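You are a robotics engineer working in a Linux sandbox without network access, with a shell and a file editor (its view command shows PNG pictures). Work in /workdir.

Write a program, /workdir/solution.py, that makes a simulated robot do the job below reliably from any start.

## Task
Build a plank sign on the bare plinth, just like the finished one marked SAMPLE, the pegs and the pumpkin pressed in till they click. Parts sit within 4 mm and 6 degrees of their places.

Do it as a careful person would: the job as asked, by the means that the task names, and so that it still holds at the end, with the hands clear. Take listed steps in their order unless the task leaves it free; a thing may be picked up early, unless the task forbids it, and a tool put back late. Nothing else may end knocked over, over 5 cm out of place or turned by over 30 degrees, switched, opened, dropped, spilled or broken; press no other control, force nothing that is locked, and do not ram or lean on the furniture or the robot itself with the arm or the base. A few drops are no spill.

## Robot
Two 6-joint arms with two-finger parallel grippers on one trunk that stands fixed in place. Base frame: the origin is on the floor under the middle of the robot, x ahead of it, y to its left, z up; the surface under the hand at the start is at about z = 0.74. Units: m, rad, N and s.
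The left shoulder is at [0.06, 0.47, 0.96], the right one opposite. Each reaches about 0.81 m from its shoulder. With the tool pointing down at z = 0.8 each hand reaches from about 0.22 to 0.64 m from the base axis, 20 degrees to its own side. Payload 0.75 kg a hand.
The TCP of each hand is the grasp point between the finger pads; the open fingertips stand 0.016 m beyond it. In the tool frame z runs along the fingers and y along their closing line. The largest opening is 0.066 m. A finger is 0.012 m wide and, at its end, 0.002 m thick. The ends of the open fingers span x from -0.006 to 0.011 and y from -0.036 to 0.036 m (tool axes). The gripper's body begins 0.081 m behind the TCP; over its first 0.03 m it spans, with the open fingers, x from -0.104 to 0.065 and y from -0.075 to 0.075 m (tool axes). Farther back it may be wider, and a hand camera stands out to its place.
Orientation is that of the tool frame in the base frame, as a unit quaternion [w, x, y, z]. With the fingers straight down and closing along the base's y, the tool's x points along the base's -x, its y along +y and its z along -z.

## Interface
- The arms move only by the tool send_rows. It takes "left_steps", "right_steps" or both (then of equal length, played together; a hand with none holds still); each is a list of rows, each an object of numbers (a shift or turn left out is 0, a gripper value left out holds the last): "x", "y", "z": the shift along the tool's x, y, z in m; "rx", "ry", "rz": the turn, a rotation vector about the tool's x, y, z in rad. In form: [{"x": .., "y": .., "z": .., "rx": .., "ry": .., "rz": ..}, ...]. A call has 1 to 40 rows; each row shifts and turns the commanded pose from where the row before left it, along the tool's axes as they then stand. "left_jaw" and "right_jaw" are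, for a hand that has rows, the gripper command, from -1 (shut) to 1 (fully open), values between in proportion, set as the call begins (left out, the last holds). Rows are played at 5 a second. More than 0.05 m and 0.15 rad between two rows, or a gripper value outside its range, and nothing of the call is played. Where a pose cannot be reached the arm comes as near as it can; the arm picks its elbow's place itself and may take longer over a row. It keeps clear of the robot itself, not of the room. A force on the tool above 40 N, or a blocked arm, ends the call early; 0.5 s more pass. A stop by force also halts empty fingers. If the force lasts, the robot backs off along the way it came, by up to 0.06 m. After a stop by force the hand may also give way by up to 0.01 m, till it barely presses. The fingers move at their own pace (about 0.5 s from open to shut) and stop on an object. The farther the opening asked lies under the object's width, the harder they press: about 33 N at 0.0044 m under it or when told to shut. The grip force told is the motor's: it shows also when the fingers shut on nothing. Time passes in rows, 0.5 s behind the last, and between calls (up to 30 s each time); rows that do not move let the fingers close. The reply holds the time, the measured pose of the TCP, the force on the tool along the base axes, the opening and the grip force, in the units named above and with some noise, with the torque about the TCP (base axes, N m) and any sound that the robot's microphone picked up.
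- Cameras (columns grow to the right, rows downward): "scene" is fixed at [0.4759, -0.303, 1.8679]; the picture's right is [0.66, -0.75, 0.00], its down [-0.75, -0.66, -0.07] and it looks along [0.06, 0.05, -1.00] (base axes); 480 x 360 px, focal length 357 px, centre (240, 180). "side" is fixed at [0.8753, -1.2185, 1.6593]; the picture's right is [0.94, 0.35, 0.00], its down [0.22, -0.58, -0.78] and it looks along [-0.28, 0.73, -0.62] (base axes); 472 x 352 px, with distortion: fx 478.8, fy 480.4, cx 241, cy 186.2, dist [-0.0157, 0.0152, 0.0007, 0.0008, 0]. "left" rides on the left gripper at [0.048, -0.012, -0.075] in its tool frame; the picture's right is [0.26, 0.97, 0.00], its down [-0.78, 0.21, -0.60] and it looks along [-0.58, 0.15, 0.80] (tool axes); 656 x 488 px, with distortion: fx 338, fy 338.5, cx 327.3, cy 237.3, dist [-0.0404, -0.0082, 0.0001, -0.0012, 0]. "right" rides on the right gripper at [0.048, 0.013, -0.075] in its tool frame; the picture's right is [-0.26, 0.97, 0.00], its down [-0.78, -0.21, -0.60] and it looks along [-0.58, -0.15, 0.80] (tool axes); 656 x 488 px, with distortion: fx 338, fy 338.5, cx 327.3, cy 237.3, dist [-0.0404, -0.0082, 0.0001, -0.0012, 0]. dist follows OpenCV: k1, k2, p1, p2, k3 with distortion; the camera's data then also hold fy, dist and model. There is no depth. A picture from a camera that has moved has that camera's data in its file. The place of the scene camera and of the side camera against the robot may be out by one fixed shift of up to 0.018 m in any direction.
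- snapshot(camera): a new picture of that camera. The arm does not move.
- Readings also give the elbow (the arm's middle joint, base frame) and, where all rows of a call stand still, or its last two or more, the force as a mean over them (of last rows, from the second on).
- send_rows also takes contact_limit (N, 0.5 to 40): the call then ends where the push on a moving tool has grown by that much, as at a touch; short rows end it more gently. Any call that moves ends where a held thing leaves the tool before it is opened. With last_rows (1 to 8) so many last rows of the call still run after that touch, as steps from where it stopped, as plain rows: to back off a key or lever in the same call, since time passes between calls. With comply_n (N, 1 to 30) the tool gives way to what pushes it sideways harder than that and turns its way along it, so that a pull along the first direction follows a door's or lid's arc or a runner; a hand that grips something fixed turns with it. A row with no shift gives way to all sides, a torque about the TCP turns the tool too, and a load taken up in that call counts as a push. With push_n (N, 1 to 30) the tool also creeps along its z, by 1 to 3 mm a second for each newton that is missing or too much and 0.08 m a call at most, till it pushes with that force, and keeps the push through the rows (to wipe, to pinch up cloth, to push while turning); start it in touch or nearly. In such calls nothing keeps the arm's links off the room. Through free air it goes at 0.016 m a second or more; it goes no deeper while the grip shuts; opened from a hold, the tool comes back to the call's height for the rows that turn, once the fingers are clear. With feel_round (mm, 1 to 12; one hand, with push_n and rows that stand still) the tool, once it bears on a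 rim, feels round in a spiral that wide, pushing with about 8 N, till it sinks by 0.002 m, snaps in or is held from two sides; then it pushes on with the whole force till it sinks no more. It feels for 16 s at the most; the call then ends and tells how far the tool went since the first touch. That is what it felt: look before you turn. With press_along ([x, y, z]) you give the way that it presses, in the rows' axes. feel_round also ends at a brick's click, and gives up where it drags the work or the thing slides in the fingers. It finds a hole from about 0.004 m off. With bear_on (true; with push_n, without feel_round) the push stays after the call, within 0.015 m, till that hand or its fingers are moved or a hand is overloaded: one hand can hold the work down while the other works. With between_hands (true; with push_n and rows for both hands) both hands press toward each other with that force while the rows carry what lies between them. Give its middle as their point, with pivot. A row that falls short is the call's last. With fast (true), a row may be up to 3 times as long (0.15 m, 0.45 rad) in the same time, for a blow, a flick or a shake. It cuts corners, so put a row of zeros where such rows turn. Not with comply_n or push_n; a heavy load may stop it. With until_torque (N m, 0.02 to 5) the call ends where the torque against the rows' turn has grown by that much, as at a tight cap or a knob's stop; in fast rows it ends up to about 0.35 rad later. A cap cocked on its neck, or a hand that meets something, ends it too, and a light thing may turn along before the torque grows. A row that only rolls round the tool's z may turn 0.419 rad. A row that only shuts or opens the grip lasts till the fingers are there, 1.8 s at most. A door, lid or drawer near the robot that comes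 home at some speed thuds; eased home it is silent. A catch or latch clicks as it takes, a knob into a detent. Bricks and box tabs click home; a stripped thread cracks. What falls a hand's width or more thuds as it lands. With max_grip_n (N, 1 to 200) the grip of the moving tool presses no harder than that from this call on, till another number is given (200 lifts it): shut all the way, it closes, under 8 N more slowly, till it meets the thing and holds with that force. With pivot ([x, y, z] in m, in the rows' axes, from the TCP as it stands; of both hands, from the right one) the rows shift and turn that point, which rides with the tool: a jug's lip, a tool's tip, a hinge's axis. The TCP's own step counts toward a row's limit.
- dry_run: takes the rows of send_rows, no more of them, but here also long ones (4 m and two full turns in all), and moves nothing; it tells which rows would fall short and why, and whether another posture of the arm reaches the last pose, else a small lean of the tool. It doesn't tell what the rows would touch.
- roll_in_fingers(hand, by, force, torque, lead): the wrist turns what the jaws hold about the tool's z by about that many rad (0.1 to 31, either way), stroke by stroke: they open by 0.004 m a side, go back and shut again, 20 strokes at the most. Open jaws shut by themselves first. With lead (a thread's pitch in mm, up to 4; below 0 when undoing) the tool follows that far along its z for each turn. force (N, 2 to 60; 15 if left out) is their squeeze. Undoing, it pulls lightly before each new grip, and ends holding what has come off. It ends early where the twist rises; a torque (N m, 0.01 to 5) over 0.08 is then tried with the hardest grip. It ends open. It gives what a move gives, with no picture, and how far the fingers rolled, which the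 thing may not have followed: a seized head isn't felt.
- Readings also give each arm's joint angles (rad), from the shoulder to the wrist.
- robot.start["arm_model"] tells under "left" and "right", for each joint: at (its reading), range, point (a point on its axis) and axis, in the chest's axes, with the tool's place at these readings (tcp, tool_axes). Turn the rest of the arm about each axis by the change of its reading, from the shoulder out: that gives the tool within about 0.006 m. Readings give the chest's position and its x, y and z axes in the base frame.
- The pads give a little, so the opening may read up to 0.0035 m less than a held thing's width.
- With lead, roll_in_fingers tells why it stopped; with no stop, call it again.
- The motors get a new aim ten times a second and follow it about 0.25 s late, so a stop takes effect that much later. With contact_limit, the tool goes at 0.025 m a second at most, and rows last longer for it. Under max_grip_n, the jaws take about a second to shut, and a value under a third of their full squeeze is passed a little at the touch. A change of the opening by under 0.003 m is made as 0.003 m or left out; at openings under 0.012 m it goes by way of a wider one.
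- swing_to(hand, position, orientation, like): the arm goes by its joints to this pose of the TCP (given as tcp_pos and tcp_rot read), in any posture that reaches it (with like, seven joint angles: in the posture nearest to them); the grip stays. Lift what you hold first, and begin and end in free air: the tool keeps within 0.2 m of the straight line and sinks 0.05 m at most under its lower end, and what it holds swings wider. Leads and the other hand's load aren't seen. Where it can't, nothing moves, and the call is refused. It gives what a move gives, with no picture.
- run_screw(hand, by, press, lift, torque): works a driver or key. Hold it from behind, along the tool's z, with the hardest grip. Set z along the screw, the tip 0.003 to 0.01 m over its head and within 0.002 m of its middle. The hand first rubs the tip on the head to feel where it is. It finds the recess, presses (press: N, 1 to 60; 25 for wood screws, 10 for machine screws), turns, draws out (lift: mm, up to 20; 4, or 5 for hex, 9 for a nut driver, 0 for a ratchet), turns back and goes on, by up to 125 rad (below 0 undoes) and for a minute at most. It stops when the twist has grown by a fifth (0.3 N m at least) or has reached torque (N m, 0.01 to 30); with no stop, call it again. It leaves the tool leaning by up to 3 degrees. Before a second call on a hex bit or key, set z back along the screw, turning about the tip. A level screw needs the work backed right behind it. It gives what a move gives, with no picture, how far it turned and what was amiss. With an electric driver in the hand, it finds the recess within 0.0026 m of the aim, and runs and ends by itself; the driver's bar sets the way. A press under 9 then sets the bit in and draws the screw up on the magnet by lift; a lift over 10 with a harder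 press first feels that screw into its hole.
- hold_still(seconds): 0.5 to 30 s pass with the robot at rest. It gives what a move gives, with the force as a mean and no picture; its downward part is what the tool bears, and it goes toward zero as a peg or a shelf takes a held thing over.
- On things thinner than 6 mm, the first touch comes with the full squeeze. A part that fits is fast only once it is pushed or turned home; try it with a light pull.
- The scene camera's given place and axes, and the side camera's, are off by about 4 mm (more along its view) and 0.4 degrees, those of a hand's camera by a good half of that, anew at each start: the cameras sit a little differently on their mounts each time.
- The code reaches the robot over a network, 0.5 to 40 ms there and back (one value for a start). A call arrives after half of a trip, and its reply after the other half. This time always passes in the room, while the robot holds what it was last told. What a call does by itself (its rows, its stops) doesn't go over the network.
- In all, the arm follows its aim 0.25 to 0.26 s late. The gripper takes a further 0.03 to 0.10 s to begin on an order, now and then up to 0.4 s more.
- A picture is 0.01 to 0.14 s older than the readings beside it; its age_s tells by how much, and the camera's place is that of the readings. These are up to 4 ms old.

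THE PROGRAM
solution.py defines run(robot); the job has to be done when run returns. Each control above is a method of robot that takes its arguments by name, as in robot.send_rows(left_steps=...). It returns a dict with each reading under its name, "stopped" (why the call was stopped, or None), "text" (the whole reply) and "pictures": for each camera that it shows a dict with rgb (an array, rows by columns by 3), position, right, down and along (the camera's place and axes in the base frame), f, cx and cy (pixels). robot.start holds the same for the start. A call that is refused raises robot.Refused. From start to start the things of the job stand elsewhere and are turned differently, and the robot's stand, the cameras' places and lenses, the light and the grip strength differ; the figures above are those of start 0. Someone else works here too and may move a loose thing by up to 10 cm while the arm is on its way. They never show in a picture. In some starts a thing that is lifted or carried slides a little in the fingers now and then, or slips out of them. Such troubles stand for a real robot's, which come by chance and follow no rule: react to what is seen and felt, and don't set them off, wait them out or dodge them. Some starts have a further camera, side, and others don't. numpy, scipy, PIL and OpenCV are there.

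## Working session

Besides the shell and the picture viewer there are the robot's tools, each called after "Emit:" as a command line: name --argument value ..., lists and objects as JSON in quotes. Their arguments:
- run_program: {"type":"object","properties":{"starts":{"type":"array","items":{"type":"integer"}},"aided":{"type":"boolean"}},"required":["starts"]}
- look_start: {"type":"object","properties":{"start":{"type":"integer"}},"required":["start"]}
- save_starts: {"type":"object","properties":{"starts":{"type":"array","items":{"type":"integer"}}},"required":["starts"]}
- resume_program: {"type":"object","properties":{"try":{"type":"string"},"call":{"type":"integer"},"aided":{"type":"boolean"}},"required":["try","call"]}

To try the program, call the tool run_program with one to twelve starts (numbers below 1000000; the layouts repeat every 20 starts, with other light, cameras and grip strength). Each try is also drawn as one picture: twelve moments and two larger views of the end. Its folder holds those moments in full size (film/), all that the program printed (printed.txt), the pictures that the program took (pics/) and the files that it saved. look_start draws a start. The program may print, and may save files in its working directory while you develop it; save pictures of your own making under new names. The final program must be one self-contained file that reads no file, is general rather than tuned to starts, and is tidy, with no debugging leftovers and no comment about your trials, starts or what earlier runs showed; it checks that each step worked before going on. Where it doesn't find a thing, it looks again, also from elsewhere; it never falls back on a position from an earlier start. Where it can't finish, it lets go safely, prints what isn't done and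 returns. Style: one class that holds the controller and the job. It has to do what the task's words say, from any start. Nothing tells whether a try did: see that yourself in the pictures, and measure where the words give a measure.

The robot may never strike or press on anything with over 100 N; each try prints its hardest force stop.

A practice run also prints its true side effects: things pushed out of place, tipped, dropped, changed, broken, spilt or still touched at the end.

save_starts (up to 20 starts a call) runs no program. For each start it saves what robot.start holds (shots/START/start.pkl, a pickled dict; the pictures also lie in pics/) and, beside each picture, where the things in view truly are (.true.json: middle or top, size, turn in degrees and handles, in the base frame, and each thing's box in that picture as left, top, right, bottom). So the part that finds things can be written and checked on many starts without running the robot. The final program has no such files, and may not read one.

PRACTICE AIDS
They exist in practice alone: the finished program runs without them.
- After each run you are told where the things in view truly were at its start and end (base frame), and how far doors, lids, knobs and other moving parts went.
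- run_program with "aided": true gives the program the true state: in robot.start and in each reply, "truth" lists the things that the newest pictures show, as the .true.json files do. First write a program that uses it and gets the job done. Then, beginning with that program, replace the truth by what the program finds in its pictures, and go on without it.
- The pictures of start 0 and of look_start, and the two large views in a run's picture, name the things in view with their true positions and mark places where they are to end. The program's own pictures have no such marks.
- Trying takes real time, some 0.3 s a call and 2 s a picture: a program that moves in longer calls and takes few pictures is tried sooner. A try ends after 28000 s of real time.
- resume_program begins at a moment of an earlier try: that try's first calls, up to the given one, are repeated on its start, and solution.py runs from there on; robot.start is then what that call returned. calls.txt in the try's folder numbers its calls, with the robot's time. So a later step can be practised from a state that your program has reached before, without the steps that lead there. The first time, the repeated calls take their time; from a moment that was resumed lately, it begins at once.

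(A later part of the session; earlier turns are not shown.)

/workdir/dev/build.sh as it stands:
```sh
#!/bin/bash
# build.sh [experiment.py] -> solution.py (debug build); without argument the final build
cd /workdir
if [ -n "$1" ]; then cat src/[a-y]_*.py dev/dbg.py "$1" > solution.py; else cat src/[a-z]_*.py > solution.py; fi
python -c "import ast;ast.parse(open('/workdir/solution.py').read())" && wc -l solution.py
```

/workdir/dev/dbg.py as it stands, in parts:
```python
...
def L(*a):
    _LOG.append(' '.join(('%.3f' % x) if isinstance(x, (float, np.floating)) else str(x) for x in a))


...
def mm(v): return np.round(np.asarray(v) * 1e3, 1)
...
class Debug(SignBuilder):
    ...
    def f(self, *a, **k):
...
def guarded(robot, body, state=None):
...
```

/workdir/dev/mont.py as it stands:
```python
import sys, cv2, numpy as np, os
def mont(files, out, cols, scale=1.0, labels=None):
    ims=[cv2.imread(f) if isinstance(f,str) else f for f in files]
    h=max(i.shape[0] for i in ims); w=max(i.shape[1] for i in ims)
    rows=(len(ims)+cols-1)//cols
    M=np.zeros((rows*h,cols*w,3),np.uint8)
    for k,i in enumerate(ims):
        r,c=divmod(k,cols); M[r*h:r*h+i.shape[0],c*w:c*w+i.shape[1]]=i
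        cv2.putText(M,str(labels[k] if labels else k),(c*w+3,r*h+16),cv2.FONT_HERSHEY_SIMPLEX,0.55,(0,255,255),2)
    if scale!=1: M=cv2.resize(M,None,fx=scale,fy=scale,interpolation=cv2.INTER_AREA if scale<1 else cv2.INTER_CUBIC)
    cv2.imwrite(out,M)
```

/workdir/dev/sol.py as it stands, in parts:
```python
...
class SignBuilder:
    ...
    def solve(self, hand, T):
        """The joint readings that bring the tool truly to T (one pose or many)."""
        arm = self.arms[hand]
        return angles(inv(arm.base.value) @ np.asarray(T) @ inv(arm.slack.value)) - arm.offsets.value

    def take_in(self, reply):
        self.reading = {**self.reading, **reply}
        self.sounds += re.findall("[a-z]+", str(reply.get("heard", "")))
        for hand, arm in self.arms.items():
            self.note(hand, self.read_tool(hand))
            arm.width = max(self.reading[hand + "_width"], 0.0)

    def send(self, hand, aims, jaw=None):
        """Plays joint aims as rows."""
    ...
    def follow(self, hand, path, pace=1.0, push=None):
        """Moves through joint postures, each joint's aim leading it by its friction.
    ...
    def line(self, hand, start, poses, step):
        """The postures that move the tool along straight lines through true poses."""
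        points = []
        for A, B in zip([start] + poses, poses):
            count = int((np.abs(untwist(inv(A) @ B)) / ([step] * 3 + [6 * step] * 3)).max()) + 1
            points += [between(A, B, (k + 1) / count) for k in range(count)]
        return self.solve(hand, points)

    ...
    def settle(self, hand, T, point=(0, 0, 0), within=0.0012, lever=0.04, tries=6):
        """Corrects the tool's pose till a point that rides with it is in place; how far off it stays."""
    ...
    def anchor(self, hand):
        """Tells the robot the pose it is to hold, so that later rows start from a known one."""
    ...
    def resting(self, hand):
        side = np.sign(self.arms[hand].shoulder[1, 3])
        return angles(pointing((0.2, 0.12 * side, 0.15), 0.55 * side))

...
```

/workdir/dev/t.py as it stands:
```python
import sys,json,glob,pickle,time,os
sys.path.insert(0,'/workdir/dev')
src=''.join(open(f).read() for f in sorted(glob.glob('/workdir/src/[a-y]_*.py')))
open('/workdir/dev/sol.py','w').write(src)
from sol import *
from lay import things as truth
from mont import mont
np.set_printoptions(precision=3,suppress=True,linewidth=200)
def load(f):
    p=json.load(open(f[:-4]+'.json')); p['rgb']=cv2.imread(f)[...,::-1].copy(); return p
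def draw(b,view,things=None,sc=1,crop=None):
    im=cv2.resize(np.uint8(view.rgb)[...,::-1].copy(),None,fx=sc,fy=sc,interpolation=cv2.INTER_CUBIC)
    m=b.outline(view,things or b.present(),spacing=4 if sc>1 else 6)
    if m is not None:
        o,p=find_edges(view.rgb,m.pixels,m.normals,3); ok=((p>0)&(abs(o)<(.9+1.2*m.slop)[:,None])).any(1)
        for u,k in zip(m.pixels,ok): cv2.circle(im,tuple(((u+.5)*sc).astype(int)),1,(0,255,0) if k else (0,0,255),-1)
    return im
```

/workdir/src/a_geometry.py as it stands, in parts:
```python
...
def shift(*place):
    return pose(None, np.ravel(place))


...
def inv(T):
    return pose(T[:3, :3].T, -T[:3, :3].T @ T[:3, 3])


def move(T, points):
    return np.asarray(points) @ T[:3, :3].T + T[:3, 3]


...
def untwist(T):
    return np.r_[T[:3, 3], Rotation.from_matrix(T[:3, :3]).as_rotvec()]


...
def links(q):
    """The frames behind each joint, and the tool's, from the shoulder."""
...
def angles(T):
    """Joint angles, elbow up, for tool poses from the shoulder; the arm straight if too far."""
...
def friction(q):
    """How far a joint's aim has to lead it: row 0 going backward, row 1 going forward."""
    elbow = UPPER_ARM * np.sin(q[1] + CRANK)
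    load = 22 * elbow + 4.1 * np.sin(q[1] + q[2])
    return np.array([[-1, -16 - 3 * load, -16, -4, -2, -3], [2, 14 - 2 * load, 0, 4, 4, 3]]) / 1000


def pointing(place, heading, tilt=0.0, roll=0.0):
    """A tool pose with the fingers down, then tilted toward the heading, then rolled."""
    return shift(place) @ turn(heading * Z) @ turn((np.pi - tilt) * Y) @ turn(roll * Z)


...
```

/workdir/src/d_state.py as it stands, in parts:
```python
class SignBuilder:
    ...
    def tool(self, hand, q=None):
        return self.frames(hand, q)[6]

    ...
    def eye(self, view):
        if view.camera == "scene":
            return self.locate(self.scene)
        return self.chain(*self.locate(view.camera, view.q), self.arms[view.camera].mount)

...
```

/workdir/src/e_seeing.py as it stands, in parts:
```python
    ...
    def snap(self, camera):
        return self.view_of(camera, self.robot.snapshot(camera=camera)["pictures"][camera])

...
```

```bash
cd /workdir; cat > dev/st.py <<'E'
import numpy as np,sys,glob
np.set_printoptions(precision=0,suppress=True,linewidth=220)
for r in sys.argv[1:]:
    S=np.load(glob.glob(f'/workdir/runs/{r}*/stats.npy')[0]); print(r)
    for s in S:
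        want,got,l0,l1=(s[8+6*k:14+6*k]*1e3 for k in range(4))
        if abs(want).max()<40: print('LR'[1-int(s[0])],'q %.1f %.1f'%(s[3],s[4]),' | '.join('%3.0f %3.0f (%3.0f %3.0f)'%(want[j],got[j],l0[j],l1[j]) if abs(want[j])>1.2 else '  . %3.0f (%3.0f %3.0f)'%(got[j],l0[j],l1[j]) for j in range(6)))
E
python dev/st.py 014_start39 014_start26
```

```text
014_start39
L q 0.7 1.3   .  -0 ( -3  -3) |  -7  -0 (-10 -45) |  14   7 ( -5   9) |   .   2 (  3   1) | -11 -10 (-11  -6) |   9  12 (  3  -1)
L q 0.8 1.3   3   1 (  1   1) |   .   2 ( -8 -10) |   .  -7 (-13  -6) |   .  -4 ( -6  -2) |   2   9 ( -0  -2) |   .   5 (  9   3)
L q 0.8 1.3   4   2 (  1   1) |   .   0 (-10 -10) |   .  -1 ( -6  -5) |   .  -1 ( -2  -1) |   4   0 ( -2   5) |   .   3 (  3   1)
R q 0.6 2.0   .   1 ( -2  -2) |   .   0 ( -0  -0) |   2   5 (-14   2) |   7  13 (  7  -0) |   .  -1 ( -0   1) |  -6 -11 ( -6   0)
R q 0.8 1.2   .  -1 (  2   2) |   .   4 ( -2  -6) |   . -11 (-23 -12) |   2   6 ( -2   4) |  -8  -6 ( 11  -9) |   .   3 (  3   0)
R q 0.8 1.2   .   1 (  2   2) |   .   1 ( -6  -7) |   2   3 (-12   3) |  -6   1 (  4  -9) |   9  15 ( -9   1) |  -2 -18 (  0   5)
R q 0.8 1.2   .   0 (  2   1) |  -2  -2 ( -7 -47) |   .   7 (  3  -3) |  -7 -16 ( -9   3) |  -8 -12 (  1  -4) |   .  11 (  5  -6)
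R q 0.8 1.2   .  -0 (  1   2) |   .   1 (-47 -48) |  -5 -12 ( -3 -10) |   8   8 (  3   5) |   .   5 ( -4  -9) |   .  -4 ( -6  -2)
R q 0.8 1.2   .  -1 (  2   2) |   .  -0 (-48 -48) |   4   4 (-10   4) |   .   7 (  5  -1) |   .  -6 ( -9  -3) |   . -10 ( -2   8)
R q 0.8 1.2   .   1 (  2   1) |   .  -1 (-48 -47) |   .   5 (  4  -1) |  -5  -5 ( -1  -0) |   8  13 ( -3  -2) |   .   8 (  8  -0)
R q 0.8 1.2  -3  -3 ( -7  -4) | -23 -20 (  7 -50) |  -3  -3 ( -9 -13) | -31 -30 (-12  -1) |  25  20 (-14   6) |  26  24 (  2   4)
014_start26
R q 0.7 1.4   .   2 (  3   1) | -14 -14 (-53 -48) |   8  11 (  8   2) |   3   0 (  3   6) |  -3  -6 ( -8  -4) |  -5  -0 (  3  -7)
R q 0.7 1.5   2   3 ( -0   2) |  30  29 ( -6  -4) |   2   4 ( -9   1) |  -3  -7 (  1   3) | -39 -43 (-10  -4) |   7   4 (  2   6)
R q 0.7 1.3   .   0 (  0  -0) |  31  31 ( -1  -2) |   .   4 ( -2  -6) |  -2  -2 ( -0   1) | -32 -35 (  0   3) |   4   5 (  8   6)
R q 0.8 1.3   .   0 ( -2  -2) |   .   2 ( -5  -6) |  -7  -2 ( -2 -15) |  -6  -0 (  4   1) |  -3  -9 (-11  -4) |   .  -3 ( -1   3)
R q 0.7 1.7  -6  -3 ( -3  -5) |  -8  -4 (  1 -44) |   .  -3 (-14 -12) |  12  15 (  2   3) |   1   2 (  3   1) | -18 -15 ( -7  -5)
R q 0.8 1.7   .  -1 ( -4  -3) |   .   2 (  1  -1) |  -3  -3 (-19 -18) |  -7  -7 ( -5  -3) |   .  -1 (  0   2) |   .  -0 ( -4  -3)
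R q 0.8 1.7 -28 -31 ( -3  -1) |  25  22 ( -1   3) | -11  -6 (-18 -22) | -27 -25 ( -3  -4) | -22 -24 (  2   3) |   9  -2 ( -3   7)
R q 0.8 1.7   .   0 ( -1  -2) |  -3  -3 (  3 -43) |   .  -7 (-22 -15) |   .   1 ( -4  -6) |  -8  -2 (  3  -4) |   .   5 (  7   2)
R q 0.8 1.7   .   0 ( -2  -2) |   3   5 (-43  -0) |   .   0 (-15 -15) |   7   4 ( -6   8) |   .  -3 ( -4  -1) |   .   8 (  2  -5)
R q 0.9 1.0   .  -0 (  1   1) |  -3  -1 (  1 -50) |   .  -0 (-25 -25) |  -3  -4 (  4   2) |  -7  -7 (  2   4) |   .  -1 (  2   3)
R q 0.4 1.5   3   1 ( -2   4) | -10  -7 ( -4 -46) |   7  -2 ( -1   8) |   3  -1 (  7  10) |   .   4 (  1  -3) |  10   4 (  2   7)
R q 0.4 1.6   .   0 (  3   3) |   .   0 ( -2  -2) |  -5 -13 (  1 -15) |   .   5 ( 11   6) |  -4  -3 ( -3  -2) |   .  -4 ( -3   1)
R q 0.4 1.6   .  -0 (  3   3) |   .   0 ( -2  -3) |   7   8 (-15   2) |  -4  -5 (  6   3) |   .  -1 ( -2  -0) |   .   0 (  1   1)
R q 0.6 1.2   .  -0 ( -3  -3) |  -6  -6 (-53 -51) |   .   4 ( -1  -5) |   .   6 ( 10   4) | -12 -14 (-10  -4) |  -6  -6 ( -6  -3)
R q 0.6 1.2   .  -0 ( -3  -2) |   .  -1 (-51 -50) |  -3   1 ( -5 -23) |  -4  -3 (  4  -1) |   .  -6 ( -4   2) |   .  -6 ( -3   3)
R q 0.6 1.2   .   0 ( -2  -2) |   .  -1 (-50 -49) |   .  -1 (-23 -22) |   3   4 ( -1   7) |   3   3 (  2   2) |   .  -1 (  3   4)
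```

```bash
cd /workdir; cat dev/x3.py; cat > dev/x4.py <<'E'

def run(robot):
    def body(b):
        h='right'; a=b.arms[h]
        b.follow(h,[b.resting(h)]); b.anchor(h)
        q=angles(inv(a.shoulder)@pointing((.33,-.05,.92),1.0,.3))
        b.follow(h,[q])
        def show(tag):
            r=b.reading
            L(tag,np.round(np.array(r[h+'_tcp_pos'])*1e3,2),np.round(np.array(r[h+'_tcp_rot'])*1e3,2),'q',np.round((a.q-q)*1e3,1),'J',np.round(np.array(r[h+'_joint angles'])*1e3,1),'sent',np.round((a.sent-q)*1e3,1))
        for i in range(8):
            b.send(h,[a.sent]*2); show('still')
        for i in range(4):
            b.snap(h); show('snap ')
        for i in range(6):
            b.take_in(b.robot.hold_still(seconds=.5)); show('hold ')
        L(sorted(b.reading))
        L(b.reading['text'])
    guarded(robot, body)
E
dev/build.sh dev/x4.py
```

```text
def run(robot):
    def body(b):
        t = b.pumpkin
        def show():
            b.snap('left')
            T = b.robot.truth; T = T.get('things', []) if isinstance(T, dict) else T
            L([(x['centre'], x['tilt']) for x in T if 'orange wooden' in x['name']])
        goal = b.nearest_goal(t)
        b.arms['right'].aim = b.arms['right'].sent = b.arms['right'].q; b.anchor('right')
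        show()
        for f in (1, 3, 6, 9, 12, 15):
            r = b.guide(t, [goal], .003, -f * Z); show()
            if r.get('heard'): L(r['text']); break
        b.guide(t, [b.where(t)], .003, -4 * Z); show()
        b.release(t, goal, TUMBLE / 10, b.plinth); show()
        t.seated = True
        b.rail.known = False
        for p in b.posts + b.planks: b.mount(p)
    global FILM; FILM = True
    guarded(robot, body, '/workdir/runs/011_start39/ck_100_end.pkl')
2059 solution.py
```

Emit:
run_program --starts '[39]' --aided true

```text
start 39: the program ran to its end; ended at 24 s after 21 calls; force stops 0; side effects: none; picture: runs/015_start39/film.png
truly, at the start (base frame, m): bare sign plinth middle [0.553, 0.012, 0.753], turned -90.0 degrees; grooved post middle [0.516, -0.232, 0.856], turned -175.0 degrees; grooved post middle [0.523, -0.322, 0.856], turned -85.0 degrees; green plank middle [0.41, 0.298, 0.764], turned -82.0 degrees; orange plank middle [0.513, 0.313, 0.764], turned -82.0 degrees; white plank middle [0.307, 0.283, 0.764], turned -82.0 degrees; red plank middle [0.462, 0.305, 0.764], turned -82.0 degrees; yellow plank middle [0.359, 0.29, 0.764], turned -82.0 degrees; sign cap rail middle [0.38, 0.004, 0.748], turned -55.0 degrees; cream pumpkin peg middle [0.615, -0.349, 0.754], turned -93.0 degrees; cream pumpkin peg middle [0.248, -0.165, 0.754], turned 78.0 degrees; orange wooden pumpkin middle [0.279, -0.059, 0.762], turned 20.0 degrees; post and peg rack middle [0.47, -0.281, 0.758], turned -85.0 degrees; plank rack middle [0.41, 0.298, 0.746], turned -82.0 degrees
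truly, at the end (base frame, m): bare sign plinth middle [0.553, 0.012, 0.753], turned -90.0 degrees; grooved post middle [0.516, -0.232, 0.856], turned -175.0 degrees; grooved post middle [0.523, -0.322, 0.856], turned -85.0 degrees; green plank middle [0.41, 0.298, 0.764], turned -82.0 degrees; orange plank middle [0.513, 0.313, 0.764], turned -82.0 degrees; white plank middle [0.307, 0.283, 0.764], turned -82.0 degrees; red plank middle [0.462, 0.305, 0.764], turned -82.0 degrees; yellow plank middle [0.359, 0.29, 0.764], turned -82.0 degrees; sign cap rail middle [0.38, 0.004, 0.748], turned -55.0 degrees; cream pumpkin peg middle [0.615, -0.349, 0.754], turned -93.0 degrees; cream pumpkin peg middle [0.248, -0.165, 0.754], turned 78.0 degrees; orange wooden pumpkin middle [0.279, -0.059, 0.762], turned 20.0 degrees; post and peg rack middle [0.47, -0.281, 0.758], turned -85.0 degrees; plank rack middle [0.41, 0.298, 0.746], turned -82.0 degrees
calls 21 sim 24 real 24 cpu 1
```

```bash
cd /workdir; cat runs/015_start39/log.txt
```

```text
still [331.8 -50.7 918.5] [ 129. -470.  870.   70.] q [-3.3  5.8 -4.9 -1.6  4.4  6.9] J [ 997.  363.    0. 1581.   -2.  901.    3.] sent [  2.   -0.7 -16.   -3.5  -2.    7.3]
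still [332.  -50.4 918.4] [ 130. -470.  870.   70.] q [-2.9  6.1 -4.7 -2.9  2.1  8. ] J [ 997.  365.    0. 1581.   -2.  901.    3.] sent [  2.   -0.7 -16.   -3.5  -2.    7.3]
still [332.1 -50.2 918.6] [ 130. -470.  870.   70.] q [-2.8  6.6 -6.1 -3.   3.1  8. ] J [ 997.  365.    0. 1580.   -2.  901.    3.] sent [  2.   -0.7 -16.   -3.5  -2.    7.3]
still [332.1 -49.9 918.7] [ 131. -470.  870.   71.] q [-2.8  5.8 -4.7 -2.  -0.2  7.6] J [ 997.  365.    0. 1580.   -2.  901.    3.] sent [  2.   -0.7 -16.   -3.5  -2.    7.3]
still [332.4 -49.7 918.9] [ 131. -470.  870.   71.] q [-3.1  6.6 -6.7 -1.8  1.   7.2] J [ 997.  365.    0. 1578.   -2.  901.    3.] sent [  2.   -0.7 -16.   -3.5  -2.    7.3]
still [332.4 -49.5 919. ] [ 131. -470.  870.   71.] q [-2.9  7.  -7.7 -1.9  1.5  7.5] J [ 997.  365.    0. 1578.   -2.  901.    3.] sent [  2.   -0.7 -16.   -3.5  -2.    7.3]
still [332.5 -49.3 919. ] [ 131. -471.  869.   71.] q [-3.   7.6 -8.6 -1.4  1.8  4.3] J [ 997.  365.    0. 1578.   -2.  901.    3.] sent [  2.   -0.7 -16.   -3.5  -2.    7.3]
still [332.5 -49.2 919.1] [ 132. -471.  869.   71.] q [-2.5  6.9 -7.4 -2.8 -0.4  5.6] J [ 997.  365.    0. 1578.   -2.  901.    3.] sent [  2.   -0.7 -16.   -3.5  -2.    7.3]
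snap  [332.5 -49.2 919.1] [ 132. -471.  869.   71.] q [-2.7  6.7 -6.5 -1.3 -0.6  6.2] J [ 997.  365.    0. 1578.   -2.  901.    3.] sent [  2.   -0.7 -16.   -3.5  -2.    7.3]
snap  [332.5 -49.2 919.1] [ 132. -471.  869.   71.] q [-2.7  6.7 -6.5 -1.3 -0.6  6.2] J [ 997.  365.    0. 1578.   -2.  901.    3.] sent [  2.   -0.7 -16.   -3.5  -2.    7.3]
snap  [332.5 -49.2 919.1] [ 132. -471.  869.   71.] q [-2.9  6.9 -6.8 -1.2 -0.5  6. ] J [ 997.  365.    0. 1578.   -2.  901.    3.] sent [  2.   -0.7 -16.   -3.5  -2.    7.3]
snap  [332.5 -49.2 919.1] [ 132. -471.  869.   71.] q [-2.9  6.9 -6.8 -1.2 -0.5  6. ] J [ 997.  365.    0. 1578.   -2.  901.    3.] sent [  2.   -0.7 -16.   -3.5  -2.    7.3]
hold  [332.2 -49.1 919.2] [ 132. -471.  869.   71.] q [-1.8  6.5 -7.2 -3.1 -0.3  6.4] J [ 997.  367.    0. 1576.   -2.  901.    3.] sent [  2.   -0.7 -16.   -3.5  -2.    7.3]
hold  [332.3 -49.  919.2] [ 132. -471.  869.   71.] q [-1.8  6.9 -7.9 -3.  -0.   6.3] J [ 997.  367.    0. 1576.   -2.  901.    3.] sent [  2.   -0.7 -16.   -3.5  -2.    7.3]
hold  [332.3 -48.9 919.3] [ 132. -471.  869.   71.] q [-1.7  7.1 -8.4 -3.1  0.4  6.5] J [ 997.  367.    0. 1576.   -2.  901.    3.] sent [  2.   -0.7 -16.   -3.5  -2.    7.3]
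hold  [332.3 -48.8 919.2] [ 132. -471.  869.   71.] q [-1.6  7.4 -8.7 -3.1  0.3  6.6] J [ 997.  367.    0. 1576.   -2.  901.    3.] sent [  2.   -0.7 -16.   -3.5  -2.    7.3]
hold  [332.3 -48.7 919.2] [ 132. -471.  869.   71.] q [-1.5  7.7 -9.1 -3.2  0.4  6.8] J [ 997.  367.    0. 1576.   -2.  901.    3.] sent [  2.   -0.7 -16.   -3.5  -2.    7.3]
hold  [332.3 -48.6 919.2] [ 132. -471.  869.   71.] q [-1.3  8.  -9.5 -3.2  0.6  6.9] J [ 998.  367.    0. 1574.   -2.  899.    3.] sent [  2.   -0.7 -16.   -3.5  -2.    7.3]
['arm_model', 'chest axes', 'chest position', 'left_elbow', 'left_force', 'left_gripper_force', 'left_joint angles', 'left_mean force', 'left_tcp_pos', 'left_tcp_rot', 'left_width', 'left_wrist_torque', 'pictures', "right joints allow a turn about the tool's z of", 'right_elbow', 'right_force', 'right_gripper_force', 'right_joint angles', 'right_mean force', 'right_tcp_pos', 'right_tcp_rot', 'right_width', 'right_wrist_torque', 'stopped', 'text', 'time_s', 'truth']
time_s: 23.7
left_tcp_pos: [0.3134, 0.1659, 1.0398]
left_tcp_rot: [-0.002, 0.0, 1.0, 0.004]
left_force: [0.5, -2.8, 0.0]
left_mean force: [0.85, -1.19, 0.27]
left_wrist_torque: [0.05, 0.0, 0.01]
left_width: 0.0659
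left_gripper_force: 0.1
left_joint angles: [0.876, 0.129, 0.0, 1.477, 0.0, 1.545, 0.876]
left_elbow: [0.122, 0.395, 1.25]
right_tcp_pos: [0.3323, -0.0486, 0.9192]
right_tcp_rot: [0.132, -0.471, 0.869, 0.071]
right_force: [-2.2, -4.8, 1.2]
right_mean force: [-2.71, -4.56, 1.04]
right_wrist_torque: [-0.05, 0.11, 0.01]
right_width: 0.0659
right_gripper_force: 0.1
right_joint angles: [0.998, 0.367, 0.0, 1.574, -0.002, 0.899, 0.003]
right_elbow: [0.1488, -0.3328, 1.219]
chest position: [0.0001, -0.0002, 0.9599]
chest axes: [[1.0, 0.0, 0.0], [0.0, 1.0, 0.0], [0.0, 0.0, 1.0]]
```

```bash
cd /workdir; cat > dev/x4.py <<'E'

def run(robot):
    def body(b):
        h='right'; a=b.arms[h]; D=[]; rng=np.random.default_rng(1)
        b.follow(h,[b.resting(h)]); b.anchor(h)
        def rec(tag,aims):
            t0=b.robot.t; b.send(h,aims); r=b.reading
            D.append(dict(tag=tag,t0=t0,t=b.robot.t,aims=np.array(aims),q=a.q,J=np.delete(r[h+'_joint angles'],2)*np.array([a.sense,1,1,a.sense,1,a.sense]),pos=r[h+'_tcp_pos'],F=np.r_[r[h+'_force'],r[h+'_wrist_torque']]))
        for P in (pointing((.33,-.05,.85),1.0,.3,.5),pointing((.4,-.0,1.0),1.2,1.0,-.3)):
            q=angles(inv(a.shoulder)@P); b.follow(h,[q]); c=q+friction(q).mean(0)
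            amp=np.array([20,45,25,20,20,20])*1e-3
            for i in range(60):
                ph=i/40+np.array([0,0,.25,.1,.4,.7])
                rec('tri',[c+amp*(4*abs(ph%1-.5)-1)]*2)
            for s in (1,-1):
                for i in range(6): rec('step',[c+s*amp])
            for i in range(14):
                c2=c+rng.normal(0,.004,6)
                A=np.array([10,34,16,12,12,12])*1e-3
                rec('dither',[c2+A*(-1)**k*(1-k/14) for k in range(10)]+[c2])
        _pickle.dump(D,open('id.pkl','wb'))
    guarded(robot, body)
E
dev/build.sh dev/x4.py
```

```text
2062 solution.py
```

Emit:
run_program --starts '[39]' --aided true

```text
start 39: the program ran to its end; ended at 228 s after 176 calls; force stops 0; side effects: none; picture: runs/016_start39/film.png
truly, at the start (base frame, m): bare sign plinth middle [0.553, 0.012, 0.753], turned -90.0 degrees; grooved post middle [0.516, -0.232, 0.856], turned -175.0 degrees; grooved post middle [0.523, -0.322, 0.856], turned -85.0 degrees; green plank middle [0.41, 0.298, 0.764], turned -82.0 degrees; orange plank middle [0.513, 0.313, 0.764], turned -82.0 degrees; white plank middle [0.307, 0.283, 0.764], turned -82.0 degrees; red plank middle [0.462, 0.305, 0.764], turned -82.0 degrees; yellow plank middle [0.359, 0.29, 0.764], turned -82.0 degrees; sign cap rail middle [0.38, 0.004, 0.748], turned -55.0 degrees; cream pumpkin peg middle [0.615, -0.349, 0.754], turned -93.0 degrees; cream pumpkin peg middle [0.248, -0.165, 0.754], turned 78.0 degrees; orange wooden pumpkin middle [0.279, -0.059, 0.762], turned 20.0 degrees; post and peg rack middle [0.47, -0.281, 0.758], turned -85.0 degrees; plank rack middle [0.41, 0.298, 0.746], turned -82.0 degrees
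truly, at the end (base frame, m): bare sign plinth middle [0.553, 0.012, 0.753], turned -90.0 degrees; grooved post middle [0.516, -0.232, 0.856], turned -175.0 degrees; grooved post middle [0.523, -0.322, 0.856], turned -85.0 degrees; green plank middle [0.41, 0.298, 0.764], turned -82.0 degrees; orange plank middle [0.513, 0.313, 0.764], turned -82.0 degrees; white plank middle [0.307, 0.283, 0.764], turned -82.0 degrees; red plank middle [0.462, 0.305, 0.764], turned -82.0 degrees; yellow plank middle [0.359, 0.29, 0.764], turned -82.0 degrees; sign cap rail middle [0.38, 0.004, 0.748], turned -55.0 degrees; cream pumpkin peg middle [0.615, -0.349, 0.754], turned -93.0 degrees; cream pumpkin peg middle [0.248, -0.165, 0.754], turned 78.0 degrees; orange wooden pumpkin middle [0.279, -0.059, 0.762], turned 20.0 degrees; plank rack middle [0.41, 0.298, 0.746], turned -82.0 degrees; post and peg rack middle [0.47, -0.281, 0.758], turned -85.0 degrees
calls 176 sim 228 real 260 cpu 1
```

```bash
cd /workdir; python -c "import matplotlib; print(matplotlib.__version__)"; cat > dev/id.py <<'E'
import pickle,glob,sys,numpy as np,cv2
D=pickle.load(open(glob.glob(f'/workdir/runs/{sys.argv[1]}*/id.pkl')[0],'rb'))
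n=len(D)//2; W=8; im=np.full((6*170,2*n*W,3),255,np.uint8)
for p in range(2):
    d=D[p*n:(p+1)*n]; c=np.mean([x['aims'][-1] for x in d[60:72]],0)
    for j in range(6):
        sc=1700 if j==1 else 3000
        y=lambda v:int(j*170+85-(v-c[j])*sc)
        cv2.line(im,(p*n*W,y(c[j])),((p+1)*n*W,y(c[j])),(200,200,200))
        for key,col in(('aims',(0,0,0)),('q',(255,150,0)),('J',(0,0,255))):
            pts=np.array([((p*n+i)*W,y((x[key][-1] if key=='aims' else x[key])[j])) for i,x in enumerate(d)])
            cv2.polylines(im,[pts],False,col,1,cv2.LINE_AA)
cv2.imwrite('/workdir/dev/a.png',im)
E
python dev/id.py 016
```

```text
Traceback (most recent call last):
  File "<string>", line 1, in <module>
    import matplotlib; print(matplotlib.__version__)
    ^^^^^^^^^^^^^^^^^
ModuleNotFoundError: No module named 'matplotlib'
```

View /workdir/dev/a.png

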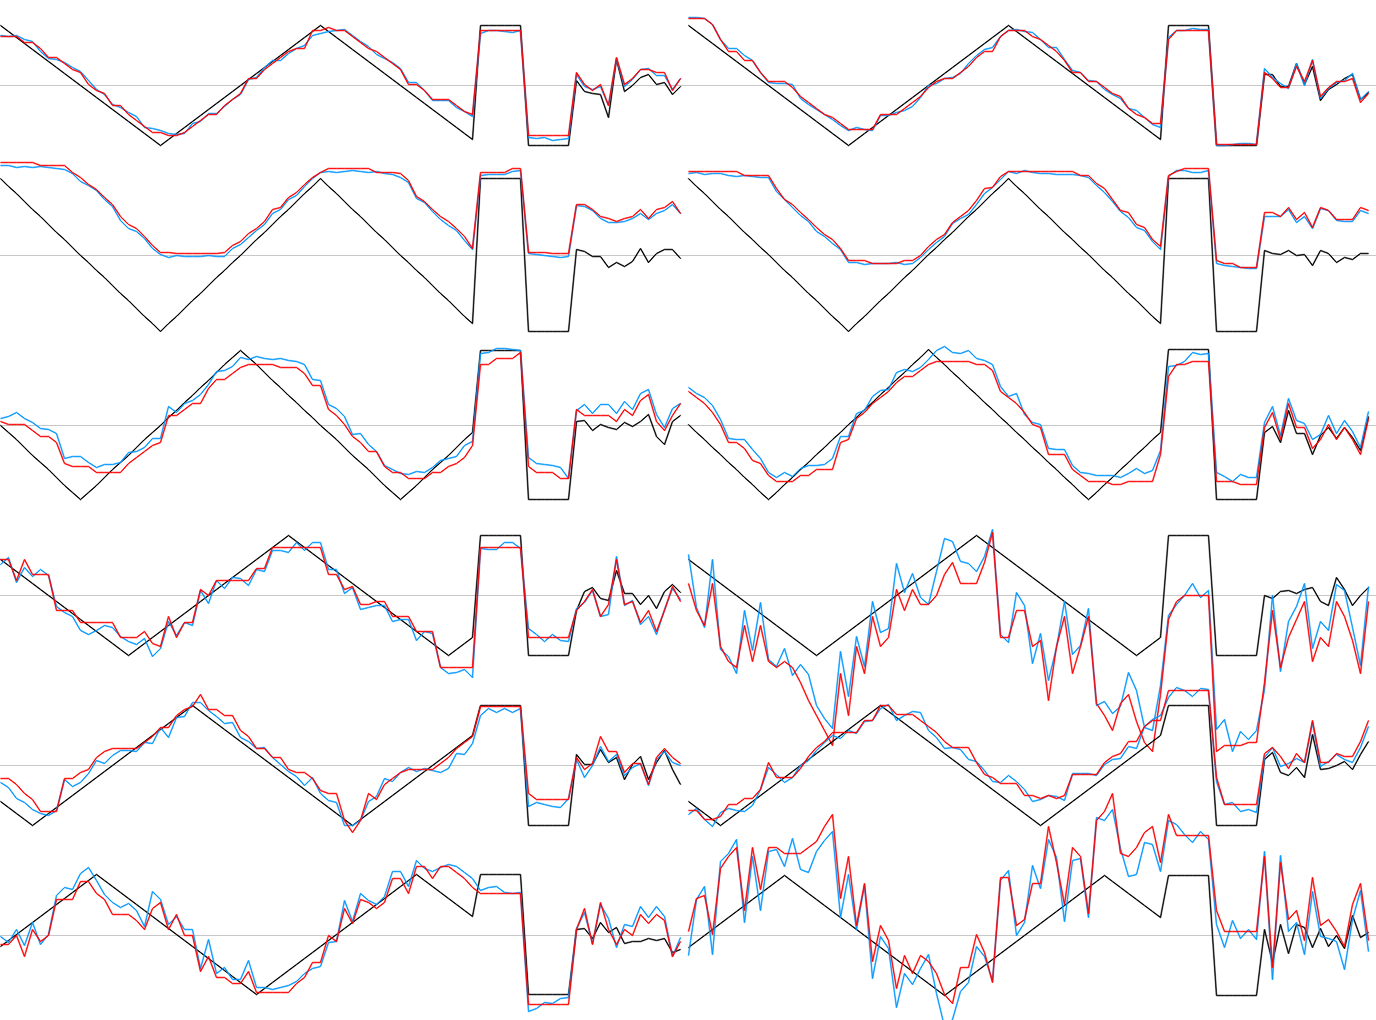

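```bash
cd /workdir; cat > dev/id2.py <<'E'
from t import *
np.set_printoptions(precision=1)
D=pickle.load(open(glob.glob(f'/workdir/runs/{sys.argv[1]}*/id.pkl')[0],'rb'))
n=len(D)//2
for p in range(2):
    d=D[p*n:(p+1)*n]; print(np.round(d[0]['q'],2).tolist())
    for tag in('dither','step','tri'):
        E=[]
        for x in d:
            if x['tag']==tag:
                A=links(x['aims'][-1])[6]; B=links(x['q'])[6]
                E.append(np.r_[(np.array(x['pos'])-(.06,-.47,.96)-A[:3,3])*1e3,untwist(B@inv(A))[3:]*1e3,(x['J']-x['aims'][-1])*1e3,x['F'][:3]])
        E=np.array(E)
        if tag=='dither': print(E[:8]); print('sd',E.std(0))
        if tag=='tri': print(E[10:19])
E
python dev/id2.py 016
```

```text
[1.02, 0.49, 1.67, 0.01, 0.7, 0.5]
[[ -2.9  -2.4 -13.9 -22.7  15.4   1.2   2.7  26.4   4.   -0.1  -1.3   0.    2.1   3.7  -2.4]
 [ -2.4  -3.1 -14.7 -24.1  13.5  -1.3   2.3  27.4   1.9  -3.5  -1.8   6.6   3.5   3.3  -1.2]
 [ -3.1  -3.7 -15.4 -28.   16.6   3.4   1.1  27.3   5.3  -0.7   0.2  -2.    5.    7.8  -1.1]
 [ -3.1  -3.8 -13.4 -26.9  13.6  -0.2   3.2  23.7   3.3  -6.2   4.2   6.8   0.8  -0.7  -1.7]
 [ -4.1  -3.7 -15.8 -30.3  16.7   2.1   4.   29.2   4.   -1.6   3.5   0.9   1.7   1.4  -2. ]
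 [ -3.1  -3.2 -13.4 -23.8  17.3   4.6   0.6  24.1   2.8   3.5   1.7  -5.9  -0.4  -0.5  -1.9]
 [ -3.2  -4.4 -15.7 -30.3  17.9  -2.3   2.2  28.3   4.7  -3.7   2.2   4.5   1.6   2.   -1. ]
 [ -2.9  -3.3 -14.4 -25.4  15.7  -1.3   2.4  26.5   3.7  -2.7   0.2   1.8   6.1   8.4  -0.7]]
sd [0.4 0.5 0.8 2.6 1.9 2.6 1.  1.8 1.4 3.  2.6 4.2 2.2 3.4 0.8]
[[ -6.9  -7.3 -26.9 -51.6  30.9   2.2   4.1  45.7  11.3  -1.3   5.3   1.8  -0.5  -0.9  -8.4]
 [ -5.8  -6.5 -26.5 -50.   30.4   1.    2.1  46.2   8.8   0.7   4.3  -0.2  -0.7   0.7  -8.3]
 [ -5.2  -5.8 -26.2 -49.4  31.4   3.9   2.1  47.7   4.3   2.7   6.3  -6.2   0.1   0.8  -7.4]
 [ -5.1  -4.4 -25.  -43.5  30.3   5.    3.1  47.2   1.8   4.7   6.3  -6.2   3.1   4.7  -7. ]
 [ -4.3  -3.9 -24.4 -41.7  30.4   3.9   1.1  47.7  -0.7   6.7   5.3  -9.2   3.1   5.8  -7. ]
 [ -4.   -2.7 -22.  -37.1  26.7   4.9   3.1  45.2  -3.2   3.7   3.3  -7.2   6.6  11.6  -4. ]
 [ -4.   -2.5 -21.9 -35.   27.1   1.9   2.1  44.7  -2.7   5.7   1.3  -5.2   7.5  12.4  -3.6]
 [ -3.6  -1.7 -22.5 -35.3  24.1   4.8   2.1  47.2  -3.2   3.7  -0.7  -5.2   6.1  10.5  -4.6]
 [ -2.7  -2.  -22.3 -35.8  23.2   5.9   2.1  46.7  -3.7   3.7  -0.7  -6.2   5.6  10.6  -4.9]]
[0.87, 0.33, 1.69, 1.05, 0.33, -1.51]
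[[ -0.7  -0.5 -14.8 -29.   14.5   1.1   0.8  22.2   1.8 -29.2   2.   24.3  -2.1  -2.8  -1.5]
 [ -0.2  -0.7 -15.3 -22.5  15.5   2.9  -1.2  23.9   4.6  -4.2   1.5  -1.8  -1.4   0.5  -0.6]
 [ -0.2  -0.2 -15.4 -27.8  17.2   0.9  -0.1  22.8   0.9 -25.6   5.4  20.8  -3.4  -2.9  -2.1]
 [ -0.2  -0.5 -16.6 -26.1  19.9   2.9  -0.2  25.2   2.4 -15.8   2.3  11.3  -0.2  -1.1  -2.1]
 [ -0.5  -0.1 -13.8 -21.2  14.9   3.7  -0.7  21.4   2.   -8.8   4.5   4.8   1.1  -1.8  -0.1]
 [ -0.5   0.4 -14.9 -22.   14.5   7.4   1.2  24.9   2.1  -4.1   4.9  -4.4   4.6   4.8   1. ]
 [ -1.5   0.1 -16.  -27.5  20.4   3.5   2.2  22.    2.1 -24.7   4.6  23.2  -7.7  -7.3  -2.7]
 [  0.5   0.7 -15.  -24.   10.6   5.1   1.3  25.6  -1.4 -12.2   2.1   1.1   4.4   4.7  -0.1]]
sd [0.5 0.5 1.  3.  2.9 2.  1.  1.6 1.6 8.5 1.6 9.7 3.4 3.4 1.1]
[[ -1.5   0.2 -31.6 -46.5  40.5   5.7   1.3  46.9   8.2 -14.2   8.8  13.2  -1.3  -0.1  -6.2]
 [ -0.8   1.2 -27.5 -40.6  31.5   4.5   3.3  43.4   3.7 -14.2   1.8  11.2   6.7   7.7  -3.3]
 [ -0.8   2.3 -26.1 -36.3  27.2   3.8   5.3  41.9   1.2 -10.2  -0.2   7.2   7.3   8.1  -3.3]
 [ -0.9   3.2 -24.9 -34.3  29.1   2.1   5.3  43.4  -1.3 -10.2  -2.2   9.2   9.3  10.5  -2.7]
 [ -0.    2.7 -24.7 -33.7  27.6   3.    4.3  42.9  -1.8 -13.2  -1.2  11.2   8.7  10.8  -3.7]
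 [  0.3   2.9 -24.4 -33.5  27.    2.8   4.3  43.4  -4.3 -17.2   0.8  15.2   8.7  10.4  -3.3]
 [  0.4   3.1 -23.1 -33.2  26.4   2.5   4.3  42.9  -4.8 -20.2   1.8  19.2  10.8  11.6  -4. ]
 [  0.6   3.4 -23.3 -34.9  26.8   2.7   4.3  43.4  -7.3 -27.2   1.8  26.2  10.   11.5  -3.1]
 [  0.6   3.4 -23.6 -36.6  27.2   2.8   5.3  44.9  -9.8 -34.2   2.8  32.2  10.   11.1  -3.5]]
```

```bash
cd /workdir; cat > dev/x4.py <<'E'

def run(robot):
    def body(b):
        h='right'; a=b.arms[h]; rng=np.random.default_rng(1)
        b.follow(h,[b.resting(h)]); b.anchor(h)
        def rec(aims):
            b.send(h,aims); r=b.reading
            return np.delete(r[h+'_joint angles'],2)*np.array([a.sense,1,1,a.sense,1,a.sense])
        q=angles(inv(a.shoulder)@pointing((.3,-.0,.85),1.0,.3,.5)); b.follow(h,[q]); c=q+friction(q).mean(0)
        I=np.eye(6); f=lambda v:' '.join('%.0f'%x for x in np.ravel(v)*1e3)
        for j in (5,4,0):
            J=np.array([rec([c+I[j]*i*1e-3]) for i in range(24)])
            L('ramp',j,f(J[:,j]-c[j]),'| others ptp',f(np.ptp(J,axis=0)))
        for amp in (.03,.01):
            J=np.array([rec([c+amp*np.array([1,2,1,1,1,1]),c,c])-c for i in range(6)])
            L('return',amp,*[f(x)+' |' for x in J])
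        J=np.array([rec([c+rng.normal(0,.03,6)*(0,0,0,1,1,1),c+.02*(I[3]+I[4]+I[5]),c,c])-c for i in range(6)])
        L('return2',*[f(x)+' |' for x in J])
        J=np.array([rec([c+.02*(I[3]+I[4]+I[5])]+[c+.02*(I[3]+I[4]+I[5])*(1-k/8) for k in range(9)])-c for i in range(6)])
        L('slow',*[f(x)+' |' for x in J])
    guarded(robot, body)
E
dev/build.sh dev/x4.py
```

```text
2061 solution.py
```

Emit:
run_program --starts '[39]' --aided true

```text
start 39: the program ran to its end; ended at 102 s after 99 calls; force stops 0; side effects: none; picture: runs/017_start39/film.png
truly, at the start (base frame, m): bare sign plinth middle [0.553, 0.012, 0.753], turned -90.0 degrees; grooved post middle [0.516, -0.232, 0.856], turned -175.0 degrees; grooved post middle [0.523, -0.322, 0.856], turned -85.0 degrees; green plank middle [0.41, 0.298, 0.764], turned -82.0 degrees; orange plank middle [0.513, 0.313, 0.764], turned -82.0 degrees; white plank middle [0.307, 0.283, 0.764], turned -82.0 degrees; red plank middle [0.462, 0.305, 0.764], turned -82.0 degrees; yellow plank middle [0.359, 0.29, 0.764], turned -82.0 degrees; sign cap rail middle [0.38, 0.004, 0.748], turned -55.0 degrees; cream pumpkin peg middle [0.615, -0.349, 0.754], turned -93.0 degrees; cream pumpkin peg middle [0.248, -0.165, 0.754], turned 78.0 degrees; orange wooden pumpkin middle [0.279, -0.059, 0.762], turned 20.0 degrees; post and peg rack middle [0.47, -0.281, 0.758], turned -85.0 degrees; plank rack middle [0.41, 0.298, 0.746], turned -82.0 degrees
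truly, at the end (base frame, m): bare sign plinth middle [0.553, 0.012, 0.753], turned -90.0 degrees; grooved post middle [0.516, -0.232, 0.856], turned -175.0 degrees; grooved post middle [0.523, -0.322, 0.856], turned -85.0 degrees; green plank middle [0.41, 0.298, 0.764], turned -82.0 degrees; orange plank middle [0.513, 0.313, 0.764], turned -82.0 degrees; white plank middle [0.307, 0.283, 0.764], turned -82.0 degrees; red plank middle [0.462, 0.305, 0.764], turned -82.0 degrees; yellow plank middle [0.359, 0.29, 0.764], turned -82.0 degrees; sign cap rail middle [0.38, 0.004, 0.748], turned -55.0 degrees; cream pumpkin peg middle [0.615, -0.349, 0.754], turned -93.0 degrees; cream pumpkin peg middle [0.248, -0.165, 0.754], turned 78.0 degrees; orange wooden pumpkin middle [0.279, -0.059, 0.762], turned 20.0 degrees; post and peg rack middle [0.47, -0.281, 0.758], turned -85.0 degrees; plank rack middle [0.41, 0.298, 0.746], turned -82.0 degrees
calls 99 sim 102 real 70 cpu 1
```

```bash
cd /workdir; cat runs/017*/log.txt
```

```text
ramp 5 2 2 1 4 4 4 4 4 4 4 4 4 13 13 13 13 13 13 13 21 21 21 21 21 | others ptp 2 4 3 12 5 20
ramp 4 1 1 1 1 1 1 1 10 12 14 14 14 14 14 12 12 12 12 12 21 21 21 21 21 | others ptp 0 2 4 3 20 2
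ramp 0 0 0 0 0 2 2 3 5 5 7 7 7 9 10 10 12 12 14 14 15 17 17 19 19 | others ptp 19 0 4 4 11 5
return 0.030 0 42 19 9 -2 -8 | -2 47 12 10 5 -6 | 2 45 17 7 0 1 | 3 43 17 7 5 2 | 2 43 17 10 5 -5 | 0 43 17 14 1 -6 |
return 0.010 2 43 14 7 5 -1 | 0 43 7 12 7 -5 | 0 42 7 9 3 -5 | 0 40 8 12 5 -5 | 0 40 10 14 5 -5 | 3 40 10 3 1 -1 |
return2 0 38 10 9 7 1 | 0 38 10 14 1 -5 | 0 38 10 9 3 -3 | 0 37 8 9 10 -3 | 0 37 8 9 3 -3 | 0 37 8 7 1 -1 |
slow -2 35 8 12 3 -8 | -2 35 8 10 5 -1 | -2 33 8 12 1 -1 | -2 31 8 12 7 -8 | -2 31 10 19 1 -8 | -4 30 12 16 -2 -8 |
```

```bash
cd /workdir; cat > dev/st2.py <<'E'
from t import *
S=np.vstack([np.load(f) for f in glob.glob('/workdir/runs/01[0-4]*/stats.npy')])
q=S[:,2:8]+S[:,14:20]; want=S[:,8:14]; lead=S[:,26:32]*1e3; one=S[:,1]==1
F=np.array([links(x) for x in q])
r=lambda k:np.cos(q[:,0])*F[:,k,0,3]+np.sin(q[:,0])*F[:,k,1,3]
e,w,t=r(2),r(3),r(6)
print(len(S))
for j in range(6):
    for sg in(1,-1):
        m=one&(want[:,j]*sg>.03)
        A=np.c_[np.ones(len(q)),e,w-e,t-w][:, {1:[0,1,2,3],2:[0,2,3],4:[0,3]}.get(j,[0])]
        k=np.linalg.lstsq(A[m],lead[m,j],rcond=None)[0]
        print(j,sg,m.sum(),k,'sd %.1f'%(A[m]@k-lead[m,j]).std(),'range',np.percentile(lead[m,j],[5,50,95]))
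E
python dev/st2.py
```

```text
129
0 1 14 [-0.294] sd 9.0 range [-21.443   2.943   6.481]
0 -1 19 [-0.218] sd 7.7 range [-4.62  -2.769 20.805]
1 1 18 [  6.843 -31.456 -13.377 -34.614] sd 3.9 range [-11.037  -2.158   4.657]
1 -1 15 [  -2.687 -120.876  -74.59   -52.22 ] sd 3.0 range [-45.548 -19.929 -12.51 ]
2 1 20 [  5.565 -17.514  22.798] sd 3.1 range [-4.305  1.873  7.305]
2 -1 15 [  6.605 -77.295  58.931] sd 7.7 range [-28.528 -12.689  -5.104]
3 1 10 [5.101] sd 4.6 range [-0.192  4.575 12.482]
3 -1 19 [-3.612] sd 4.5 range [-10.051  -3.886   3.663]
4 1 16 [  4.303 -54.919] sd 4.3 range [-1.988  4.35  13.492]
4 -1 18 [ -2.693 -43.303] sd 3.4 range [-10.152  -3.16    1.319]
5 1 20 [1.912] sd 7.1 range [-15.175   3.577   8.894]
5 -1 16 [-0.245] sd 8.4 range [-9.328 -0.859 18.185]
```

```bash
cd /workdir; cat > dev/x4.py <<'E'

def run(robot):
    def body(b):
        h='right'; a=b.arms[h]; rng=np.random.default_rng(1); R={}
        b.follow(h,[b.resting(h)]); b.anchor(h)
        def glide(path,bias,rows,hi,lo):
            P=list(path)+[path[-1]]*rows; aims=[]
            for k,q in enumerate(P):
                l,u=friction(q); left=len(P)-1-k; f=min(1,left/rows)
                amp=((u-l)/2+1e-3*(np.array(lo)+f*np.subtract(hi,lo)))*(1,1,1,0,0,0)*(left>0)
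                aims.append(q+(l+u)/2+bias+(-1)**left*amp)
            b.send(h,aims)
        V={'A':(4,[3,8,6,0,0,0],[0,0,0,0,0,0]),'B':(9,[6,12,8,0,0,0],[0,-6,-2,0,0,0]),'C':(6,[4,14,8,0,0,0],[2,6,4,0,0,0]),'D':None}
        for rep in range(2):
          for P in (pointing((.28,.1,.97),1.2,.9,.3),pointing((.33,-.05,.86),1.0,.3,.5),pointing((.4,-.0,1.02),1.2,.8,-.3),pointing((.3,-.2,.9),0.,.2,0)):
            for name,v in V.items():
                T=shift(rng.normal(0,.004,3))@P
                b.follow(h,[b.solve(h,shift(0,0,.08)@T)]); b.follow(h,[b.solve(h,T)]); bias=np.zeros(6); E=[]; a.lags*=0
                for i in range(7):
                    if i>=4: T=shift(0,0,-.006)@T
                    path=b.line(h,b.tool(h),[T],.002) if i>=4 else [b.solve(h,T)]
                    if v: glide(path,bias,*v); bias+=(path[-1]-a.q)*(1 if i==0 else .5)
                    else:
                        if i>=4: b.follow(h,path)
                        else: b.settle(h,T,(0,0,.03),0,tries=1)
                        a.lags[:,3:]=0
                    E.append(mm(move(b.tool(h),(0,0,.03))-move(T,(0,0,.03))))
                a.aim=a.sent
                R.setdefault(name,[]).append(E)
        for k,E in R.items():
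            E=np.array(E); L(k,'lat',np.round(np.sqrt((E[...,:2]**2).sum(2).mean(0)),1),'max',np.round(np.sqrt((E[...,:2]**2).sum(2).max(0)),1),'z',np.round(np.sqrt((E[...,2]**2).mean(0)),1))
        _pickle.dump(R,open('R.pkl','wb'))
    guarded(robot, body)
E
dev/build.sh dev/x4.py
```

```text
2073 solution.py
```

Emit:
run_program --starts '[39]' --aided true

```text
start 39: the program ran to its end; ended at 575 s after 290 calls; force stops 0; side effects: none; picture: runs/018_start39/film.png
truly, at the start (base frame, m): bare sign plinth middle [0.553, 0.012, 0.753], turned -90.0 degrees; grooved post middle [0.516, -0.232, 0.856], turned -175.0 degrees; grooved post middle [0.523, -0.322, 0.856], turned -85.0 degrees; green plank middle [0.41, 0.298, 0.764], turned -82.0 degrees; orange plank middle [0.513, 0.313, 0.764], turned -82.0 degrees; white plank middle [0.307, 0.283, 0.764], turned -82.0 degrees; red plank middle [0.462, 0.305, 0.764], turned -82.0 degrees; yellow plank middle [0.359, 0.29, 0.764], turned -82.0 degrees; sign cap rail middle [0.38, 0.004, 0.748], turned -55.0 degrees; cream pumpkin peg middle [0.615, -0.349, 0.754], turned -93.0 degrees; cream pumpkin peg middle [0.248, -0.165, 0.754], turned 78.0 degrees; orange wooden pumpkin middle [0.279, -0.059, 0.762], turned 20.0 degrees; post and peg rack middle [0.47, -0.281, 0.758], turned -85.0 degrees; plank rack middle [0.41, 0.298, 0.746], turned -82.0 degrees
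truly, at the end (base frame, m): bare sign plinth middle [0.553, 0.012, 0.753], turned -90.0 degrees; grooved post middle [0.516, -0.232, 0.856], turned -175.0 degrees; grooved post middle [0.523, -0.322, 0.856], turned -85.0 degrees; green plank middle [0.41, 0.298, 0.764], turned -82.0 degrees; orange plank middle [0.513, 0.313, 0.764], turned -82.0 degrees; white plank middle [0.307, 0.283, 0.764], turned -82.0 degrees; red plank middle [0.462, 0.305, 0.764], turned -82.0 degrees; yellow plank middle [0.359, 0.29, 0.764], turned -82.0 degrees; sign cap rail middle [0.38, 0.004, 0.748], turned -55.0 degrees; cream pumpkin peg middle [0.615, -0.349, 0.754], turned -93.0 degrees; cream pumpkin peg middle [0.248, -0.165, 0.754], turned 78.0 degrees; orange wooden pumpkin middle [0.279, -0.059, 0.762], turned 20.0 degrees; post and peg rack middle [0.47, -0.281, 0.758], turned -85.0 degrees; plank rack middle [0.41, 0.298, 0.746], turned -82.0 degrees
calls 290 sim 575 real 450 cpu 3
```

```bash
cd /workdir; cat runs/018*/log.txt | grep -v settle
```

```text
A lat [1.6 1.5 1.2 0.8 2.  1.4 1.3] max [2.7 2.7 1.7 1.3 3.6 2.1 2.1] z [3.9 2.  1.9 1.4 5.2 5.  3.5]
B lat [2.2 1.2 1.2 0.9 1.3 0.8 0.8] max [3.7 2.1 2.1 1.3 1.9 1.4 1.1] z [2.7 1.1 1.5 1.1 2.  0.9 1. ]
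C lat [2.4 1.  1.  0.8 1.  1.4 1.1] max [4.  2.  1.5 1.6 1.6 2.2 1.7] z [3.8 1.  0.8 1.5 2.  1.8 0.8]
D lat [1.8 1.6 1.4 1.4 1.5 2.1 1.2] max [3.4 2.5 2.2 2.8 2.7 3.  2.1] z [2.5 1.9 1.5 1.6 1.4 3.2 1.9]
```

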